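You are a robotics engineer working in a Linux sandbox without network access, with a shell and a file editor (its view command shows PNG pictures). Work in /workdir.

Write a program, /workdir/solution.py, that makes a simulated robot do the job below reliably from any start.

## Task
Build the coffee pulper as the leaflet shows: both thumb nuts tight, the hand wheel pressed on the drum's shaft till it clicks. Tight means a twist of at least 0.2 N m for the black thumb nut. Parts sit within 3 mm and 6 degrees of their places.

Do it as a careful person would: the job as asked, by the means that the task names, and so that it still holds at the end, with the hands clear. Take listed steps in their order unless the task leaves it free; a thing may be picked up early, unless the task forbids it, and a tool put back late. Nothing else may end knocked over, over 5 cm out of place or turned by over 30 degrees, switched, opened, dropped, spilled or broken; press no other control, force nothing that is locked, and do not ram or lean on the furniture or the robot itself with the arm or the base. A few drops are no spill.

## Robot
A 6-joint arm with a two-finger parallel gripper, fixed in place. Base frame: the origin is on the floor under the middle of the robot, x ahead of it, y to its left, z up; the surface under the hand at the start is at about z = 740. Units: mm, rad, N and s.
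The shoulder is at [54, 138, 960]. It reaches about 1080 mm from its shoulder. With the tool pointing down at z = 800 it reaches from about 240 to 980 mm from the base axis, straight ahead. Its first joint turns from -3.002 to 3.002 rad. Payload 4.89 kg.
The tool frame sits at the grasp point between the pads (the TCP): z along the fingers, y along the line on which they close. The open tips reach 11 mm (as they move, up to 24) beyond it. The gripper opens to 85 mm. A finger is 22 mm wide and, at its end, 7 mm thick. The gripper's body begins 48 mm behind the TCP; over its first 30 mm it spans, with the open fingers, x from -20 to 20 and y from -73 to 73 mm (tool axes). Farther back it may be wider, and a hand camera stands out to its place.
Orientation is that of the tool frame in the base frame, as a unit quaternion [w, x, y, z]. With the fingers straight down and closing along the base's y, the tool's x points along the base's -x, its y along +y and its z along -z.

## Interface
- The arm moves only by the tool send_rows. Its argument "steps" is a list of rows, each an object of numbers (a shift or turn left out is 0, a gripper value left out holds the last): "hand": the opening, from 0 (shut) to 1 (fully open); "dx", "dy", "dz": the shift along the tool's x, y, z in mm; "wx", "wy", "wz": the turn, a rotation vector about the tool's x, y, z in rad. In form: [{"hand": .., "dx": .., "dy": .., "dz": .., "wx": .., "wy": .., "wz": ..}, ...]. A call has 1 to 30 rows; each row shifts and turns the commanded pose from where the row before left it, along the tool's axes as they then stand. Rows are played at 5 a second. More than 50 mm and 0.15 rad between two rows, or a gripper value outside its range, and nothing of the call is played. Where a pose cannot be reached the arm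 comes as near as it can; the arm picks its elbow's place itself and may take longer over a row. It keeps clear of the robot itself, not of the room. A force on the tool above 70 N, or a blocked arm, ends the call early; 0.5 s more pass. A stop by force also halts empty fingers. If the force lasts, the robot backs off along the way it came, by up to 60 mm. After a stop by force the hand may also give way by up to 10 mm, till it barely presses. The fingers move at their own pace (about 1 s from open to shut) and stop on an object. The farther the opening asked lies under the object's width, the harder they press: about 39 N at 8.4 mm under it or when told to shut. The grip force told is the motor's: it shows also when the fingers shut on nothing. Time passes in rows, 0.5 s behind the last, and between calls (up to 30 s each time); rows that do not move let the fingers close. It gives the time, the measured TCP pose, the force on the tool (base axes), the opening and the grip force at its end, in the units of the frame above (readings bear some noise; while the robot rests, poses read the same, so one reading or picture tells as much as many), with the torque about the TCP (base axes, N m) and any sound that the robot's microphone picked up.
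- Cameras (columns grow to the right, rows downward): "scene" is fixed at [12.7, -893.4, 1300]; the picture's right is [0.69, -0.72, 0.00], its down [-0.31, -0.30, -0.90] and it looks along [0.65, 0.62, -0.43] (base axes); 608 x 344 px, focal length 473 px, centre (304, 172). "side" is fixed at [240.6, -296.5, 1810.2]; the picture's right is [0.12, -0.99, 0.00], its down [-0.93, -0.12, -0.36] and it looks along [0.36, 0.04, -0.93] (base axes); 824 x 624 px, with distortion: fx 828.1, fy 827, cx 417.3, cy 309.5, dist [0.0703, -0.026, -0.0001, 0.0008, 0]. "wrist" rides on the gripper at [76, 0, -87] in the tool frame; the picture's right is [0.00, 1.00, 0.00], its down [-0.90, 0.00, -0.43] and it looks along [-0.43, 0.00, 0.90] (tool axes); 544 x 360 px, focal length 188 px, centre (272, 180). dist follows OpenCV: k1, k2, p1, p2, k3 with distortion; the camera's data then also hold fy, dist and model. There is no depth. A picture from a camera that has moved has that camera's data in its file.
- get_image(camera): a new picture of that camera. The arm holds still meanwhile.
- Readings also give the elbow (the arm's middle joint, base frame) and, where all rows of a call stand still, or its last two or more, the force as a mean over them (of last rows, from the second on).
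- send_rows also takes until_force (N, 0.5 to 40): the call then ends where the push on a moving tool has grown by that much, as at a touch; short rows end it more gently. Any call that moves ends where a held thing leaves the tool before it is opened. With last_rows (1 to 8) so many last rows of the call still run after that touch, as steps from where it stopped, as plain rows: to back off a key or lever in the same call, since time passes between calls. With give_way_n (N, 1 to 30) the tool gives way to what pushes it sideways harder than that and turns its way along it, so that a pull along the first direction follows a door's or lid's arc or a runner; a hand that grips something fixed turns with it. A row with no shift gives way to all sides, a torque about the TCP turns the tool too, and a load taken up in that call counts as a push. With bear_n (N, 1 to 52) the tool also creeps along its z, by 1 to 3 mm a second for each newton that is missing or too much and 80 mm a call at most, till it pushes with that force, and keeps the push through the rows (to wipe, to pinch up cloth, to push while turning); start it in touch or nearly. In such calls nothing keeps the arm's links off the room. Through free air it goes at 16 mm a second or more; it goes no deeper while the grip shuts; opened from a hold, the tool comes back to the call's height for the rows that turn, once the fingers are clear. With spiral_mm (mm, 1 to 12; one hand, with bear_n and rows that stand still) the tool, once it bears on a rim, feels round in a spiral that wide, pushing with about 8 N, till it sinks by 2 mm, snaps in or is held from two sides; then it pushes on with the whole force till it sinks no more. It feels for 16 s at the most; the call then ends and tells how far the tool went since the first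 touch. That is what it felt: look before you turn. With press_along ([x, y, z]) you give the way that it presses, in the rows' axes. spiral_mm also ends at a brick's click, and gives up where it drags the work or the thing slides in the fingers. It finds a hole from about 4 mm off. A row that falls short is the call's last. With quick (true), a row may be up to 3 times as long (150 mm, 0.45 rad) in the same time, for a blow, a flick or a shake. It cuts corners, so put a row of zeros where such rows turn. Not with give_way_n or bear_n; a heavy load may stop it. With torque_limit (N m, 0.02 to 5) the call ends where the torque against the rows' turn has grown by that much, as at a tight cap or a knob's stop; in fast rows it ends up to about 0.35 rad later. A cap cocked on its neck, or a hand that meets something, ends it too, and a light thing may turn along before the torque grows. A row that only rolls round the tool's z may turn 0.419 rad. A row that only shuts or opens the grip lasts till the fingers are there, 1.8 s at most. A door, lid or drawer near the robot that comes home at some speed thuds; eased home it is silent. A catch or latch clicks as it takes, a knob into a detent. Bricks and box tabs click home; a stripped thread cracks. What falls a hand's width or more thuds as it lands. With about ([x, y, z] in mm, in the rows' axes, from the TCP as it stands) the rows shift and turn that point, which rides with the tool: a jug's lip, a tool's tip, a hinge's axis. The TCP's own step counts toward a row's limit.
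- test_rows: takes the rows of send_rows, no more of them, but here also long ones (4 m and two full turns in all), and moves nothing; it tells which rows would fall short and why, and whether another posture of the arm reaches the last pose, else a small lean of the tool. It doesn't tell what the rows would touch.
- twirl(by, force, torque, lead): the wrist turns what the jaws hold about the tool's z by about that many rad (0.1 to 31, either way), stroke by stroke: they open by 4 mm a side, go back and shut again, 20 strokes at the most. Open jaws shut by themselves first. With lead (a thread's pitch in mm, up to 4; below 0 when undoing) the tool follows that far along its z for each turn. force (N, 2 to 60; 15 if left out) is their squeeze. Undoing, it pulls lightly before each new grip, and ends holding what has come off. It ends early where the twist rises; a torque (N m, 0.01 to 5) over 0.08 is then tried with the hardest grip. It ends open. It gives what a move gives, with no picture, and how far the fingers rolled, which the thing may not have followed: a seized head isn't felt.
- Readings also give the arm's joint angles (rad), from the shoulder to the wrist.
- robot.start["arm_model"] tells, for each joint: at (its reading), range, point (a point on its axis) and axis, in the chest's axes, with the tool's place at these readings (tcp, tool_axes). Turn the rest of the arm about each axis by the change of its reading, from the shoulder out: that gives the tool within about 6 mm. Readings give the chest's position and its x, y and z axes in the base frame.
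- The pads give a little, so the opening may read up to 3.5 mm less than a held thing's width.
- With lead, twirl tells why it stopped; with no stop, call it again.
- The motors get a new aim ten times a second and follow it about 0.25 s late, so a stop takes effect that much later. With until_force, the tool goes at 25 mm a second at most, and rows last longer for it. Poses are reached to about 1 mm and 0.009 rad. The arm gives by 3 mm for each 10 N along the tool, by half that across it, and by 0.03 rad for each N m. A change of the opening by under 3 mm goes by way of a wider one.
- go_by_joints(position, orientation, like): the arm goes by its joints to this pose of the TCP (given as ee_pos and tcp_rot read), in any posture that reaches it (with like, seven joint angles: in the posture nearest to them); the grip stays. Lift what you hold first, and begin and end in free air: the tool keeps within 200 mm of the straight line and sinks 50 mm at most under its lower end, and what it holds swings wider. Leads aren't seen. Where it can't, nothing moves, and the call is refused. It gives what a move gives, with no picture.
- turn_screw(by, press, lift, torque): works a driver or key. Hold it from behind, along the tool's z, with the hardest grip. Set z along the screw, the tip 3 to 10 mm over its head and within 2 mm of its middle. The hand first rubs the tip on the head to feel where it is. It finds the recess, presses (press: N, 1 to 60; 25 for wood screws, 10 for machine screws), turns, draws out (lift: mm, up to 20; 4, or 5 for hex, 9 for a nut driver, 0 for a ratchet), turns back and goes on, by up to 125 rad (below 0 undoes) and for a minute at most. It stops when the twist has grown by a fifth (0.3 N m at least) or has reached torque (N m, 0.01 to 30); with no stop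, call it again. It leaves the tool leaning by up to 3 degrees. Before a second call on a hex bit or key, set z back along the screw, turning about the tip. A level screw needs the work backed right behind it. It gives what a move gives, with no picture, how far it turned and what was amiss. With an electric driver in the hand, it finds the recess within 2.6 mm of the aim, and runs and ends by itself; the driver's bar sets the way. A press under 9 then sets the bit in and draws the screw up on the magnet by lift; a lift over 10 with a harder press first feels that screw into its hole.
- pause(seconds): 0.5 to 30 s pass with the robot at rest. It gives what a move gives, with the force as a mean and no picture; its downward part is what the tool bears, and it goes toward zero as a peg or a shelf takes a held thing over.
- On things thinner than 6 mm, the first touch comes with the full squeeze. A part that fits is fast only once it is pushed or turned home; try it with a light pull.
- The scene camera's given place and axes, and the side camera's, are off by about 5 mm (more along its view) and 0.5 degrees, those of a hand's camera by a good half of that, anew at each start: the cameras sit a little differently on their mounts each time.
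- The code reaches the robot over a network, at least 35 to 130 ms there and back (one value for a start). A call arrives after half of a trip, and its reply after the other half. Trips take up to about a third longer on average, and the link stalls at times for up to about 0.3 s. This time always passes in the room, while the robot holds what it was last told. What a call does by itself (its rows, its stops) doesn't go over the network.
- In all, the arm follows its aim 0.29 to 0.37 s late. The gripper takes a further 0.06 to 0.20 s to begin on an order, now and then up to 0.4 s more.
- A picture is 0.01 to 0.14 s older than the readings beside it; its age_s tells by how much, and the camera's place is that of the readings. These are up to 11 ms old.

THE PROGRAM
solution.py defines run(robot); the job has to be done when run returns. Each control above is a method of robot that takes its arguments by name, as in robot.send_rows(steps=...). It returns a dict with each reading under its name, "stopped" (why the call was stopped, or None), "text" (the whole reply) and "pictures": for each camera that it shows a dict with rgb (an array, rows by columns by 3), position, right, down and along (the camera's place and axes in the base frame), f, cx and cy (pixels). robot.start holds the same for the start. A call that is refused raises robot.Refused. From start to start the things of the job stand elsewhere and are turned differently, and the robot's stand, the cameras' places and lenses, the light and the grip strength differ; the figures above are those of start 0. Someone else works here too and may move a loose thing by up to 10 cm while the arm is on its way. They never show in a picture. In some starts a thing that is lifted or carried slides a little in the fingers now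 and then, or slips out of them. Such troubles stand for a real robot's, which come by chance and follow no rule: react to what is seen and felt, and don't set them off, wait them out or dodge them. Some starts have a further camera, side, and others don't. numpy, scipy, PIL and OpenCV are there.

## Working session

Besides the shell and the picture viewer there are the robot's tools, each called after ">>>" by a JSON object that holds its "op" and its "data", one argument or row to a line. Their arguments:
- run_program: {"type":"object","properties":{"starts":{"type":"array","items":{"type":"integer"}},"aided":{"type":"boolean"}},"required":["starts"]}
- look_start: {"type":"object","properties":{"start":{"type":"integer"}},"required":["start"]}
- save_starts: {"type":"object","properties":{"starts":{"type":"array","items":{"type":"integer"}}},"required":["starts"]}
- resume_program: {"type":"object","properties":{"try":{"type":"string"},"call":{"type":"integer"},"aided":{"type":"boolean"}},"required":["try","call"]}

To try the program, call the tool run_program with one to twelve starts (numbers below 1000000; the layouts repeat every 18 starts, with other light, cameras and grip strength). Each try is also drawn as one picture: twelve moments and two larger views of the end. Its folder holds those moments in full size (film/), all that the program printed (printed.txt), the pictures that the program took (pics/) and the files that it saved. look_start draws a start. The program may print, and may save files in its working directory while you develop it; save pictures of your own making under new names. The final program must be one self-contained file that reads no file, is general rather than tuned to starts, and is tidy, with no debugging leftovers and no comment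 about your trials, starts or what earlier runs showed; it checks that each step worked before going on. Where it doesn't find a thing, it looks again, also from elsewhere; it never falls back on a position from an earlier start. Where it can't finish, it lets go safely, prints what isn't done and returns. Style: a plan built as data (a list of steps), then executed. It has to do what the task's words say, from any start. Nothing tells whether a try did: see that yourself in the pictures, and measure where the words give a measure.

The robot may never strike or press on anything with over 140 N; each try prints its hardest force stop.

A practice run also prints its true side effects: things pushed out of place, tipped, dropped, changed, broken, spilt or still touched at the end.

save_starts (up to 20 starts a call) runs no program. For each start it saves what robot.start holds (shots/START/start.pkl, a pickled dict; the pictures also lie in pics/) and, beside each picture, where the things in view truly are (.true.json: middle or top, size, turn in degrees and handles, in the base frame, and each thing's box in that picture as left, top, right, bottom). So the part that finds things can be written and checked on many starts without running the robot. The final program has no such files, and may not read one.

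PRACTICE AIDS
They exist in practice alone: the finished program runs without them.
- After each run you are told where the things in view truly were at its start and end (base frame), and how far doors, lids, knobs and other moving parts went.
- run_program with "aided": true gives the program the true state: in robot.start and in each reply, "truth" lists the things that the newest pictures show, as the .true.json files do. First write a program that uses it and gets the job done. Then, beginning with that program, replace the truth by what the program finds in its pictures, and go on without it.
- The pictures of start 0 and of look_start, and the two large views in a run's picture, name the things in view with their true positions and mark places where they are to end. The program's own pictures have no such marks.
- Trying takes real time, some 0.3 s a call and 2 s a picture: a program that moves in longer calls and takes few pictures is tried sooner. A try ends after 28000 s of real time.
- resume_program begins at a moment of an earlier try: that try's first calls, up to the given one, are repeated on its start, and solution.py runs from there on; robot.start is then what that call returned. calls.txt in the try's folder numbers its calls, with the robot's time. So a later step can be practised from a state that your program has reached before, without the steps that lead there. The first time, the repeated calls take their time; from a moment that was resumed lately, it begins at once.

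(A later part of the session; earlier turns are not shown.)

>>> {"op": "run_program", "data": {
  "starts": [217,218,221,222,223,224,226,227,228,229,231,233]
}}

```text
start 217: the program ran to its end; ended at 1182 s after 521 calls; force stops 0; side effects: none; picture: runs/024_start217/film.png
truly, at the start (base frame, mm): pulper frame middle [650.0, -452.0, 799.0], turned -46.0 degrees; copper drum middle [826.0, -253.0, 777.0], turned 133.0 degrees; breast plate middle [890.0, -312.0, 785.0], turned -137.0 degrees; bean chute middle [757.0, -185.0, 769.0], turned -137.0 degrees; bearing cap middle [412.0, -370.0, 746.0], turned 49.0 degrees; bearing cap middle [499.0, -534.0, 752.0], turned 88.0 degrees; cherry hopper middle [520.0, -663.0, 778.0], turned -135.0 degrees; black thumb nut middle [693.0, -591.0, 752.0], turned 179.0 degrees; black thumb nut middle [438.0, -805.0, 761.0], turned -117.0 degrees; hand wheel middle [360.0, -583.0, 775.0], turned -157.0 degrees
truly, at the end (base frame, mm): pulper frame middle [650.0, -452.0, 799.0], turned -46.0 degrees; copper drum middle [674.0, -452.0, 813.0], turned 44.0 degrees; breast plate middle [634.0, -466.0, 808.0], turned -46.0 degrees; bean chute middle [615.0, -487.0, 770.0], turned -46.0 degrees; bearing cap middle [616.0, -391.0, 826.0], turned 134.0 degrees; bearing cap middle [709.0, -488.0, 826.0], turned 134.0 degrees; cherry hopper middle [658.0, -444.0, 873.0], turned -46.0 degrees; black thumb nut middle [725.0, -473.0, 844.0], turned 170.0 degrees; black thumb nut middle [632.0, -376.0, 844.0], turned -74.0 degrees; hand wheel middle [740.0, -520.0, 812.0], turned -136.0 degrees; coffee pulper leaflet middle [788.0, -693.0, 873.0], turned -136.0 degrees; left coffee pulper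 parts board middle [824.0, -242.0, 753.0], turned -137.0 degrees
the drum: in place
the right bearing cap: in place
the left bearing cap: in place
the right thumb nut: the fingers did not get hold of it
the right thumb nut: in place
the left thumb nut: in place
the breast plate: in place
the bean chute: in place
the hopper: in place
the hand wheel: in place
The pulper is built.

start 218: the program ran to its end; ended at 1082 s after 394 calls; force stops 0; side effects: none; picture: runs/024_start218/film.png
truly, at the start (base frame, mm): pulper frame middle [573.0, -448.0, 799.0], turned 69.0 degrees; copper drum middle [779.0, -283.0, 777.0], turned 138.0 degrees; breast plate middle [847.0, -337.0, 785.0], turned -132.0 degrees; bean chute middle [705.0, -221.0, 769.0], turned -132.0 degrees; bearing cap middle [485.0, -555.0, 746.0], turned 51.0 degrees; bearing cap middle [314.0, -714.0, 755.0], turned -157.0 degrees; cherry hopper middle [485.0, -698.0, 778.0], turned -135.0 degrees; black thumb nut middle [235.0, -608.0, 752.0], turned -145.0 degrees; black thumb nut middle [445.0, -793.0, 761.0], turned -83.0 degrees; hand wheel middle [379.0, -589.0, 775.0], turned -156.0 degrees; left coffee pulper parts board middle [776.0, -273.0, 753.0], turned -132.0 degrees
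truly, at the end (base frame, mm): pulper frame middle [573.0, -448.0, 799.0], turned 69.0 degrees; copper drum middle [562.0, -426.0, 813.0], turned 159.0 degrees; breast plate middle [593.0, -455.0, 808.0], turned 69.0 degrees; bean chute middle [617.0, -466.0, 770.0], turned 69.0 degrees; bearing cap middle [581.0, -379.0, 826.0], turned -111.0 degrees; bearing cap middle [533.0, -505.0, 826.0], turned -110.0 degrees; cherry hopper middle [562.0, -443.0, 873.0], turned 69.0 degrees; black thumb nut middle [560.0, -371.0, 844.0], turned -71.0 degrees; black thumb nut middle [512.0, -497.0, 844.0], turned -37.0 degrees; hand wheel middle [596.0, -338.0, 812.0], turned -22.0 degrees; left coffee pulper parts board middle [776.0, -273.0, 753.0], turned -132.0 degrees; coffee pulper leaflet middle [867.0, -590.0, 873.0], turned -138.0 degrees
the drum: in place
the right bearing cap: in place
the left bearing cap: in place
the right thumb nut: in place
the left thumb nut: in place
the breast plate: in place
the bean chute: in place
the hopper: in place
the hand wheel: in place
The pulper is built.

start 221: the program ran to its end; ended at 1204 s after 468 calls; force stops 0; side effects: none; picture: runs/024_start221/film.png
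truly, at the start (base frame, mm): pulper frame middle [325.0, 610.0, 799.0], turned 68.0 degrees; copper drum middle [110.0, 776.0, 777.0], turned -141.0 degrees; breast plate middle [174.0, 835.0, 785.0], turned -51.0 degrees; bean chute middle [37.0, 712.0, 769.0], turned -51.0 degrees; bearing cap middle [634.0, 432.0, 755.0], turned 68.0 degrees; bearing cap middle [249.0, 351.0, 746.0], turned 56.0 degrees; cherry hopper middle [521.0, 520.0, 778.0], turned -45.0 degrees; black thumb nut middle [392.0, 313.0, 752.0], turned 105.0 degrees; black thumb nut middle [671.0, 586.0, 752.0], turned 54.0 degrees; hand wheel middle [427.0, 427.0, 775.0], turned -45.0 degrees; left coffee pulper parts board middle [99.0, 775.0, 753.0], turned -51.0 degrees
truly, at the end (base frame, mm): pulper frame middle [325.0, 610.0, 799.0], turned 68.0 degrees; copper drum middle [314.0, 633.0, 813.0], turned 158.0 degrees; breast plate middle [345.0, 602.0, 808.0], turned 68.0 degrees; bean chute middle [370.0, 593.0, 770.0], turned 67.0 degrees; bearing cap middle [283.0, 555.0, 826.0], turned 67.0 degrees; bearing cap middle [334.0, 679.0, 826.0], turned 68.0 degrees; cherry hopper middle [313.0, 616.0, 873.0], turned 67.0 degrees; black thumb nut middle [262.0, 564.0, 844.0], turned 107.0 degrees; black thumb nut middle [314.0, 688.0, 844.0], turned 18.0 degrees; hand wheel middle [351.0, 721.0, 812.0], turned -23.0 degrees; coffee pulper leaflet middle [438.0, 873.0, 873.0], turned -38.0 degrees; left coffee pulper parts board middle [99.0, 775.0, 753.0], turned -51.0 degrees
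the drum: in place
the right bearing cap: in place
the left bearing cap: in place
the right thumb nut: in place
the left thumb nut: in place
the breast plate: in place
the bean chute: in place
the hopper: in place
the hand wheel: in place
The pulper is built.

start 222: the program ran to its end; ended at 1181 s after 490 calls; force stops 0; side effects: none; picture: runs/024_start222/film.png
truly, at the start (base frame, mm): pulper frame middle [721.0, -37.0, 799.0], turned -3.0 degrees; copper drum middle [681.0, 193.0, 777.0], turned -172.0 degrees; breast plate middle [767.0, 212.0, 785.0], turned -82.0 degrees; bean chute middle [586.0, 176.0, 769.0], turned -82.0 degrees; bearing cap middle [572.0, -413.0, 752.0], turned -115.0 degrees; bearing cap middle [559.0, -480.0, 746.0], turned 169.0 degrees; cherry hopper middle [807.0, -255.0, 778.0], turned -166.0 degrees; black thumb nut middle [555.0, -343.0, 752.0], turned 118.0 degrees; black thumb nut middle [644.0, -193.0, 752.0], turned 16.0 degrees; hand wheel middle [712.0, -417.0, 775.0], turned -91.0 degrees
truly, at the end (base frame, mm): pulper frame middle [721.0, -37.0, 799.0], turned -3.0 degrees; copper drum middle [739.0, -20.0, 813.0], turned 87.0 degrees; breast plate middle [720.0, -58.0, 808.0], turned -3.0 degrees; bean chute middle [719.0, -85.0, 770.0], turned -3.0 degrees; bearing cap middle [789.0, -21.0, 826.0], turned 178.0 degrees; bearing cap middle [655.0, -16.0, 826.0], turned 177.0 degrees; cherry hopper middle [721.0, -24.0, 873.0], turned -3.0 degrees; black thumb nut middle [656.0, 6.0, 844.0], turned 155.0 degrees; black thumb nut middle [790.0, 0.0, 844.0], turned -21.0 degrees; hand wheel middle [834.0, -25.0, 812.0], turned -93.0 degrees; coffee pulper leaflet middle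 [988.0, -81.0, 873.0], turned -90.0 degrees; left coffee pulper parts board middle [672.0, 198.0, 753.0], turned -82.0 degrees
the drum: in place
the right bearing cap: in place
the left bearing cap: in place
the right thumb nut: in place
the left thumb nut: in place
the breast plate: in place
the bean chute: in place
the hopper: in place
the hand wheel: in place
The pulper is built.

start 223: the program ran to its end; ended at 1075 s after 385 calls; force stops 0; side effects: none; picture: runs/024_start223/film.png
truly, at the start (base frame, mm): pulper frame middle [585.0, 461.0, 799.0], turned 135.0 degrees; copper drum middle [454.0, 650.0, 777.0], turned -137.0 degrees; breast plate middle [514.0, 713.0, 785.0], turned -47.0 degrees; bean chute middle [386.0, 581.0, 769.0], turned -47.0 degrees; bearing cap middle [576.0, 149.0, 746.0], turned 167.0 degrees; bearing cap middle [572.0, 244.0, 746.0], turned 178.0 degrees; cherry hopper middle [840.0, 344.0, 778.0], turned -45.0 degrees; black thumb nut middle [743.0, 478.0, 752.0], turned 49.0 degrees; black thumb nut middle [796.0, 450.0, 752.0], turned 152.0 degrees; hand wheel middle [795.0, 208.0, 775.0], turned -144.0 degrees
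truly, at the end (base frame, mm): pulper frame middle [585.0, 460.0, 799.0], turned 135.0 degrees; copper drum middle [560.0, 460.0, 813.0], turned -135.0 degrees; breast plate middle [599.0, 475.0, 808.0], turned 135.0 degrees; bean chute middle [618.0, 493.0, 770.0], turned 135.0 degrees; bearing cap middle [619.0, 400.0, 826.0], turned 135.0 degrees; bearing cap middle [524.0, 495.0, 826.0], turned 135.0 degrees; cherry hopper middle [575.0, 452.0, 873.0], turned 135.0 degrees; black thumb nut middle [509.0, 479.0, 844.0], turned 68.0 degrees; black thumb nut middle [604.0, 385.0, 844.0], turned 171.0 degrees; hand wheel middle [493.0, 527.0, 812.0], turned -134.0 degrees; left coffee pulper parts board middle [444.0, 648.0, 753.0], turned -47.0 degrees; coffee pulper leaflet middle [790.0, 674.0, 873.0], turned -43.0 degrees; yellow face cloth middle [313.0, 827.0, 760.0], its own corners [[234.0, 767.0, 743.0], [338.0, 771.0, 743.0], [421.0, 962.0, 743.0], [213.0, 883.0, 745.0]], 34% lying open
the drum: in place
the right bearing cap: in place
the left bearing cap: in place
the right thumb nut: in place
the left thumb nut: in place
the breast plate: in place
the bean chute: in place
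the hopper: in place
the hand wheel: in place
The pulper is built.

start 224: the program ran to its end; ended at 1232 s after 485 calls; force stops 0; side effects: none; picture: runs/024_start224/film.png
truly, at the start (base frame, mm): pulper frame middle [453.0, 481.0, 799.0], turned 110.0 degrees; copper drum middle [351.0, 752.0, 777.0], turned -148.0 degrees; breast plate middle [422.0, 804.0, 785.0], turned -58.0 degrees; bean chute middle [272.0, 697.0, 769.0], turned -58.0 degrees; bearing cap middle [700.0, 242.0, 752.0], turned -73.0 degrees; bearing cap middle [833.0, 376.0, 755.0], turned -64.0 degrees; cherry hopper middle [770.0, 486.0, 778.0], turned -49.0 degrees; black thumb nut middle [764.0, 352.0, 761.0], turned -3.0 degrees; black thumb nut middle [610.0, 265.0, 752.0], turned -50.0 degrees; hand wheel middle [638.0, 395.0, 775.0], turned 148.0 degrees
truly, at the end (base frame, mm): pulper frame middle [453.0, 481.0, 799.0], turned 110.0 degrees; copper drum middle [430.0, 491.0, 813.0], turned -160.0 degrees; breast plate middle [472.0, 488.0, 808.0], turned 110.0 degrees; bean chute middle [498.0, 498.0, 770.0], turned 110.0 degrees; bearing cap middle [414.0, 538.0, 826.0], turned -70.0 degrees; bearing cap middle [460.0, 411.0, 826.0], turned 110.0 degrees; cherry hopper middle [442.0, 475.0, 873.0], turned 109.0 degrees; black thumb nut middle [438.0, 404.0, 844.0], turned -77.0 degrees; black thumb nut middle [392.0, 530.0, 844.0], turned -105.0 degrees; hand wheel middle [398.0, 580.0, 812.0], turned -160.0 degrees; left coffee pulper parts board middle [341.0, 752.0, 753.0], turned -58.0 degrees; coffee pulper leaflet middle [796.0, 748.0, 873.0], turned -45.0 degrees
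the drum: it does not go in
the drum: in place
the right bearing cap: in place
the left bearing cap: in place
the right thumb nut: in place
the left thumb nut: in place
the breast plate: in place
the bean chute: in place
the hopper: in place
the hand wheel: in place
The pulper is built.

start 226: the program ran to its end; ended at 1201 s after 536 calls; force stops 0; side effects: none; picture: runs/024_start226/film.png
truly, at the start (base frame, mm): pulper frame middle [517.0, 1.0, 799.0], turned -162.0 degrees; copper drum middle [623.0, 230.0, 777.0], turned 178.0 degrees; breast plate middle [710.0, 232.0, 785.0], turned -92.0 degrees; bean chute middle [526.0, 229.0, 769.0], turned -92.0 degrees; bearing cap middle [842.0, -348.0, 746.0], turned -35.0 degrees; bearing cap middle [528.0, -390.0, 752.0], turned -153.0 degrees; cherry hopper middle [736.0, -251.0, 778.0], turned -90.0 degrees; black thumb nut middle [618.0, -289.0, 761.0], turned 149.0 degrees; black thumb nut middle [699.0, -386.0, 761.0], turned -153.0 degrees; hand wheel middle [592.0, -182.0, 775.0], turned 93.0 degrees
truly, at the end (base frame, mm): pulper frame middle [517.0, 1.0, 799.0], turned -163.0 degrees; copper drum middle [506.0, -21.0, 813.0], turned -72.0 degrees; breast plate middle [511.0, 21.0, 808.0], turned -163.0 degrees; bean chute middle [503.0, 47.0, 770.0], turned -163.0 degrees; bearing cap middle [585.0, 5.0, 826.0], turned 17.0 degrees; bearing cap middle [458.0, -35.0, 826.0], turned 18.0 degrees; cherry hopper middle [520.0, -11.0, 873.0], turned -163.0 degrees; black thumb nut middle [465.0, -57.0, 844.0], turned 121.0 degrees; black thumb nut middle [593.0, -17.0, 844.0], turned -154.0 degrees; hand wheel middle [416.0, -49.0, 812.0], turned -72.0 degrees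; right coffee pulper parts board middle [670.0, -305.0, 744.0], turned -90.0 degrees; left coffee pulper parts board middle [614.0, 236.0, 753.0], turned -92.0 degrees
the drum: in place
the right bearing cap: in place
the left bearing cap: in place
the right thumb nut: in place
the left thumb nut: in place
the breast plate: in place
the bean chute: in place
the hopper: in place
the hand wheel: in place
The pulper is built.

start 227: the program ran to its end; ended at 1347 s after 532 calls; force stops 0; side effects: none; picture: runs/024_start227/film.png
truly, at the start (base frame, mm): pulper frame middle [755.0, -422.0, 799.0], turned 74.0 degrees; copper drum middle [913.0, -206.0, 777.0], turned 137.0 degrees; breast plate middle [981.0, -261.0, 785.0], turned -133.0 degrees; bean chute middle [840.0, -143.0, 769.0], turned -133.0 degrees; bearing cap middle [518.0, -353.0, 746.0], turned -139.0 degrees; bearing cap middle [712.0, -582.0, 746.0], turned 70.0 degrees; cherry hopper middle [626.0, -627.0, 778.0], turned -135.0 degrees; black thumb nut middle [617.0, -792.0, 752.0], turned 6.0 degrees; black thumb nut middle [553.0, -570.0, 761.0], turned 4.0 degrees; hand wheel middle [402.0, -514.0, 771.0], turned -79.0 degrees
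truly, at the end (base frame, mm): pulper frame middle [755.0, -422.0, 799.0], turned 74.0 degrees; copper drum middle [742.0, -401.0, 813.0], turned -16.0 degrees; breast plate middle [775.0, -428.0, 808.0], turned 74.0 degrees; bean chute middle [802.0, -436.0, 770.0], turned 74.0 degrees; bearing cap middle [719.0, -481.0, 826.0], turned -106.0 degrees; bearing cap middle [756.0, -352.0, 826.0], turned 74.0 degrees; cherry hopper middle [743.0, -419.0, 873.0], turned 75.0 degrees; black thumb nut middle [698.0, -476.0, 844.0], turned -125.0 degrees; black thumb nut middle [734.0, -347.0, 844.0], turned 37.0 degrees; hand wheel middle [767.0, -309.0, 812.0], turned -16.0 degrees; left coffee pulper parts board middle [911.0, -196.0, 753.0], turned -133.0 degrees; coffee pulper leaflet middle [909.0, -632.0, 873.0], turned -131.0 degrees
the drum: in place
the right bearing cap: it has been moved
the right bearing cap: in place
the left bearing cap: in place
the right thumb nut: in place
the left thumb nut: in place
the breast plate: in place
the bean chute: in place
the hopper: in place
the hand wheel: in place
The pulper is built.

start 228: the program ran to its end; ended at 1198 s after 508 calls; force stops 0; side effects: none; picture: runs/024_start228/film.png
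truly, at the start (base frame, mm): pulper frame middle [352.0, 458.0, 799.0], turned -139.0 degrees; copper drum middle [262.0, 770.0, 777.0], turned -139.0 degrees; breast plate middle [324.0, 832.0, 785.0], turned -49.0 degrees; bean chute middle [192.0, 703.0, 769.0], turned -49.0 degrees; bearing cap middle [787.0, 479.0, 746.0], turned 34.0 degrees; bearing cap middle [624.0, 306.0, 755.0], turned -60.0 degrees; cherry hopper middle [628.0, 485.0, 778.0], turned -45.0 degrees; black thumb nut middle [646.0, 371.0, 761.0], turned -39.0 degrees; black thumb nut middle [695.0, 351.0, 761.0], turned -67.0 degrees; hand wheel middle [476.0, 584.0, 766.0], turned 105.0 degrees; left coffee pulper parts board middle [252.0, 768.0, 753.0], turned -49.0 degrees
truly, at the end (base frame, mm): pulper frame middle [352.0, 458.0, 799.0], turned -139.0 degrees; copper drum middle [351.0, 434.0, 813.0], turned -49.0 degrees; breast plate middle [338.0, 474.0, 808.0], turned -139.0 degrees; bean chute middle [320.0, 495.0, 770.0], turned -139.0 degrees; bearing cap middle [414.0, 489.0, 826.0], turned 41.0 degrees; bearing cap middle [314.0, 402.0, 826.0], turned 41.0 degrees; cherry hopper middle [360.0, 449.0, 873.0], turned -139.0 degrees; black thumb nut middle [328.0, 384.0, 844.0], turned -2.0 degrees; black thumb nut middle [429.0, 473.0, 844.0], turned -46.0 degrees; hand wheel middle [280.0, 371.0, 812.0], turned 131.0 degrees; right coffee pulper parts board middle [619.0, 400.0, 744.0], turned -45.0 degrees; left coffee pulper parts board middle [252.0, 769.0, 753.0], turned -49.0 degrees
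the drum: in place
the right bearing cap: in place
the left bearing cap: in place
the right thumb nut: it has slipped out of the fingers
the right thumb nut: in place
the left thumb nut: in place
the breast plate: in place
the bean chute: in place
the hopper: in place
the hand wheel: in place
The pulper is built.

start 229: the program ran to its end; ended at 1570 s after 703 calls; force stops 0; side effects: none; picture: runs/024_start229/film.png
truly, at the start (base frame, mm): pulper frame middle [646.0, 241.0, 799.0], turned 125.0 degrees; copper drum middle [749.0, 492.0, 777.0], turned 178.0 degrees; breast plate middle [836.0, 494.0, 785.0], turned -92.0 degrees; bean chute middle [652.0, 491.0, 769.0], turned -92.0 degrees; bearing cap middle [947.0, -56.0, 746.0], turned 135.0 degrees; bearing cap middle [599.0, -27.0, 746.0], turned 148.0 degrees; cherry hopper middle [851.0, 83.0, 776.0], turned 81.0 degrees; black thumb nut middle [817.0, -160.0, 761.0], turned 31.0 degrees; black thumb nut middle [1036.0, -113.0, 752.0], turned 168.0 degrees; hand wheel middle [704.0, 0.0, 775.0], turned -90.0 degrees; red sock middle [795.0, -253.0, 748.0], its own corners (two of the hem, then the upper outer ends) [[653.0, -221.0, 752.0], [789.0, -319.0, 748.0], [946.0, -241.0, 751.0], [918.0, -193.0, 756.0]], the middle of its top edge [766.0, -249.0, 746.0], 100% lying open; red sock middle [794.0, -249.0, 742.0], its own corners (two of the hem, then the upper outer ends) [[652.0, -217.0, 744.0], [789.0, -316.0, 742.0], [947.0, -238.0, 743.0], [917.0, -186.0, 745.0]], the middle of its top edge [766.0, -245.0, 741.0], 100% lying open; right coffee pulper parts board middle [770.0, -55.0, 744.0], turned -90.0 degrees
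truly, at the end (base frame, mm): pulper frame middle [645.0, 240.0, 799.0], turned 124.0 degrees; copper drum middle [621.0, 244.0, 813.0], turned -145.0 degrees; breast plate middle [663.0, 252.0, 808.0], turned 124.0 degrees; bean chute middle [684.0, 267.0, 770.0], turned 125.0 degrees; bearing cap middle [592.0, 286.0, 826.0], turned 125.0 degrees; bearing cap middle [669.0, 174.0, 826.0], turned -56.0 degrees; cherry hopper middle [636.0, 233.0, 873.0], turned 124.0 degrees; black thumb nut middle [574.0, 273.0, 844.0], turned 85.0 degrees; black thumb nut middle [650.0, 162.0, 844.0], turned 158.0 degrees; hand wheel middle [567.0, 322.0, 812.0], turned 35.0 degrees; left coffee pulper parts board middle [740.0, 498.0, 753.0], turned -92.0 degrees
the drum: in place
the right bearing cap: in place
the left bearing cap: it is not where it was
the left bearing cap: in place
the right thumb nut: in place
the left thumb nut: in place
the breast plate: it does not go in
the breast plate: in place
the bean chute: in place
the hopper: in place
the hand wheel: in place
The pulper is built.

start 231: the program ran to its end; ended at 2074 s after 823 calls; force stops 0; side effects: none; picture: runs/024_start231/film.png
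truly, at the start (base frame, mm): pulper frame middle [673.0, 76.0, 799.0], turned -1.0 degrees; copper drum middle [637.0, 334.0, 777.0], turned -176.0 degrees; breast plate middle [724.0, 346.0, 785.0], turned -86.0 degrees; bean chute middle [541.0, 322.0, 769.0], turned -86.0 degrees; bearing cap middle [497.0, -195.0, 746.0], turned 72.0 degrees; bearing cap middle [429.0, -101.0, 746.0], turned -71.0 degrees; cherry hopper middle [756.0, -138.0, 778.0], turned 163.0 degrees; black thumb nut middle [587.0, -262.0, 761.0], turned -14.0 degrees; black thumb nut middle [653.0, -287.0, 761.0], turned 177.0 degrees; hand wheel middle [599.0, -75.0, 774.0], turned 85.0 degrees; left coffee pulper parts board middle [628.0, 339.0, 753.0], turned -86.0 degrees
truly, at the end (base frame, mm): pulper frame middle [673.0, 76.0, 799.0], turned -1.0 degrees; copper drum middle [692.0, 93.0, 813.0], turned 89.0 degrees; breast plate middle [724.0, 346.0, 785.0], turned -86.0 degrees; bean chute middle [541.0, 322.0, 769.0], turned -86.0 degrees; bearing cap middle [444.0, -263.0, 747.0], turned -1.0 degrees; bearing cap middle [741.0, 93.0, 826.0], turned -1.0 degrees; cherry hopper middle [756.0, -138.0, 778.0], turned 163.0 degrees; black thumb nut middle [587.0, -262.0, 761.0], turned -14.0 degrees; black thumb nut middle [653.0, -287.0, 761.0], turned 177.0 degrees; hand wheel middle [599.0, -75.0, 774.0], turned 85.0 degrees; right coffee pulper parts board middle [670.0, -205.0, 744.0], turned -90.0 degrees; red sock middle [695.0, -403.0, 748.0], its own corners (two of the hem, then the upper outer ends) [[553.0, -371.0, 752.0], [689.0, -469.0, 748.0], [846.0, -391.0, 751.0], [818.0, -342.0, 756.0]], the middle of its top edge [666.0, -399.0, 746.0], 100% lying open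; red sock middle [695.0, -399.0, 742.0], its own corners (two of the hem, then the upper outer ends) [[552.0, -367.0, 744.0], [689.0, -466.0, 742.0], [847.0, -388.0, 743.0], [817.0, -336.0, 745.0]], the middle of its top edge [666.0, -395.0, 741.0], 100% lying open
the drum: in place
the right bearing cap: in place
the left bearing cap: it has slipped out of the fingers
Not done: the left bearing cap, the right thumb nut, the left thumb nut, the breast plate, the bean chute, the hopper, the hand wheel

start 233: the program ran to its end; ended at 1311 s after 534 calls; force stops 0; side effects: none; picture: runs/024_start233/film.png
truly, at the start (base frame, mm): pulper frame middle [756.0, -89.0, 799.0], turned -96.0 degrees; copper drum middle [751.0, 152.0, 777.0], turned -180.0 degrees; breast plate middle [839.0, 159.0, 785.0], turned -90.0 degrees; bean chute middle [655.0, 148.0, 769.0], turned -90.0 degrees; bearing cap middle [590.0, -426.0, 746.0], turned 168.0 degrees; bearing cap middle [584.0, -216.0, 746.0], turned -63.0 degrees; cherry hopper middle [819.0, -424.0, 778.0], turned -150.0 degrees; black thumb nut middle [624.0, -458.0, 753.0], turned -108.0 degrees; black thumb nut middle [812.0, -232.0, 752.0], turned -21.0 degrees; hand wheel middle [628.0, -312.0, 774.0], turned 84.0 degrees
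truly, at the end (base frame, mm): pulper frame middle [756.0, -89.0, 799.0], turned -96.0 degrees; copper drum middle [771.0, -108.0, 813.0], turned -6.0 degrees; breast plate middle [735.0, -86.0, 808.0], turned -96.0 degrees; bean chute middle [707.0, -84.0, 770.0], turned -96.0 degrees; bearing cap middle [780.0, -24.0, 826.0], turned 83.0 degrees; bearing cap middle [766.0, -157.0, 826.0], turned -95.0 degrees; cherry hopper middle [768.0, -89.0, 873.0], turned -97.0 degrees; black thumb nut middle [803.0, -26.0, 844.0], turned -71.0 degrees; black thumb nut middle [788.0, -159.0, 844.0], turned 19.0 degrees; hand wheel middle [761.0, -202.0, 812.0], turned 174.0 degrees; coffee pulper leaflet middle [1027.0, -127.0, 873.0], turned -92.0 degrees; right coffee pulper parts board middle [773.0, -409.0, 744.0], turned -90.0 degrees
the drum: in place
the right bearing cap: in place
the left bearing cap: in place
the right thumb nut: in place
the left thumb nut: it is not where it was
the left thumb nut: in place
the breast plate: in place
the bean chute: in place
the hopper: in place
the hand wheel: in place
The pulper is built.
```

```bash
cd /workdir; ls; wc -l solution.py src/*; diff -r src /tmp/src_024 && echo same; ls runs/024_start231 runs/024_start231/pics | head -100; cat runs/024_start231/printed.txt
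```

```text
build.sh
dev
o.png
o1.txt
o11.png
o2.txt
o8.png
pics
runs
shots
solution.py
src
start0
  1913 solution.py
   225 src/a_geom.py
   187 src/b_parts.py
   503 src/c_vision.py
   144 src/d_arm.py
   245 src/e_plan.py
   609 src/f_job.py
  3826 total
same
runs/024_start231:
calls.txt
film
film.png
pics
printed.txt
solution.py

runs/024_start231/pics:
000_scene.json
000_scene.png
000_side.json
000_side.png
000_wrist.json
000_wrist.png
002_wrist.json
002_wrist.png
007_wrist.json
007_wrist.png
012_wrist.json
012_wrist.png
017_wrist.json
017_wrist.png
022_wrist.json
022_wrist.png
026_wrist.json
026_wrist.png
031_wrist.json
031_wrist.png
036_wrist.json
036_wrist.png
041_wrist.json
041_wrist.png
044_wrist.json
044_wrist.png
047_wrist.json
047_wrist.png
052_wrist.json
052_wrist.png
054_wrist.json
054_wrist.png
059_wrist.json
059_wrist.png
064_wrist.json
064_wrist.png
069_wrist.json
069_wrist.png
072_wrist.json
072_wrist.png
074_wrist.json
074_wrist.png
076_wrist.json
076_wrist.png
079_wrist.json
079_wrist.png
090_wrist.json
090_wrist.png
094_wrist.json
094_wrist.png
096_wrist.json
096_wrist.png
116_wrist.json
116_wrist.png
118_wrist.json
118_wrist.png
122_wrist.json
122_wrist.png
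127_wrist.json
127_wrist.png
131_wrist.json
131_wrist.png
136_wrist.json
136_wrist.png
140_wrist.json
140_wrist.png
147_wrist.json
147_wrist.png
151_wrist.json
151_wrist.png
155_wrist.json
155_wrist.png
171_wrist.json
171_wrist.png
187_wrist.json
187_wrist.png
191_wrist.json
191_wrist.png
196_wrist.json
196_wrist.png
200_wrist.json
200_wrist.png
204_wrist.json
204_wrist.png
209_wrist.json
209_wrist.png
213_wrist.json
213_wrist.png
221_wrist.json
221_wrist.png
226_wrist.json
the drum: in place
the right bearing cap: in place
the left bearing cap: it has slipped out of the fingers
Not done: the left bearing cap, the right thumb nut, the left thumb nut, the breast plate, the bean chute, the hopper, the hand wheel
```

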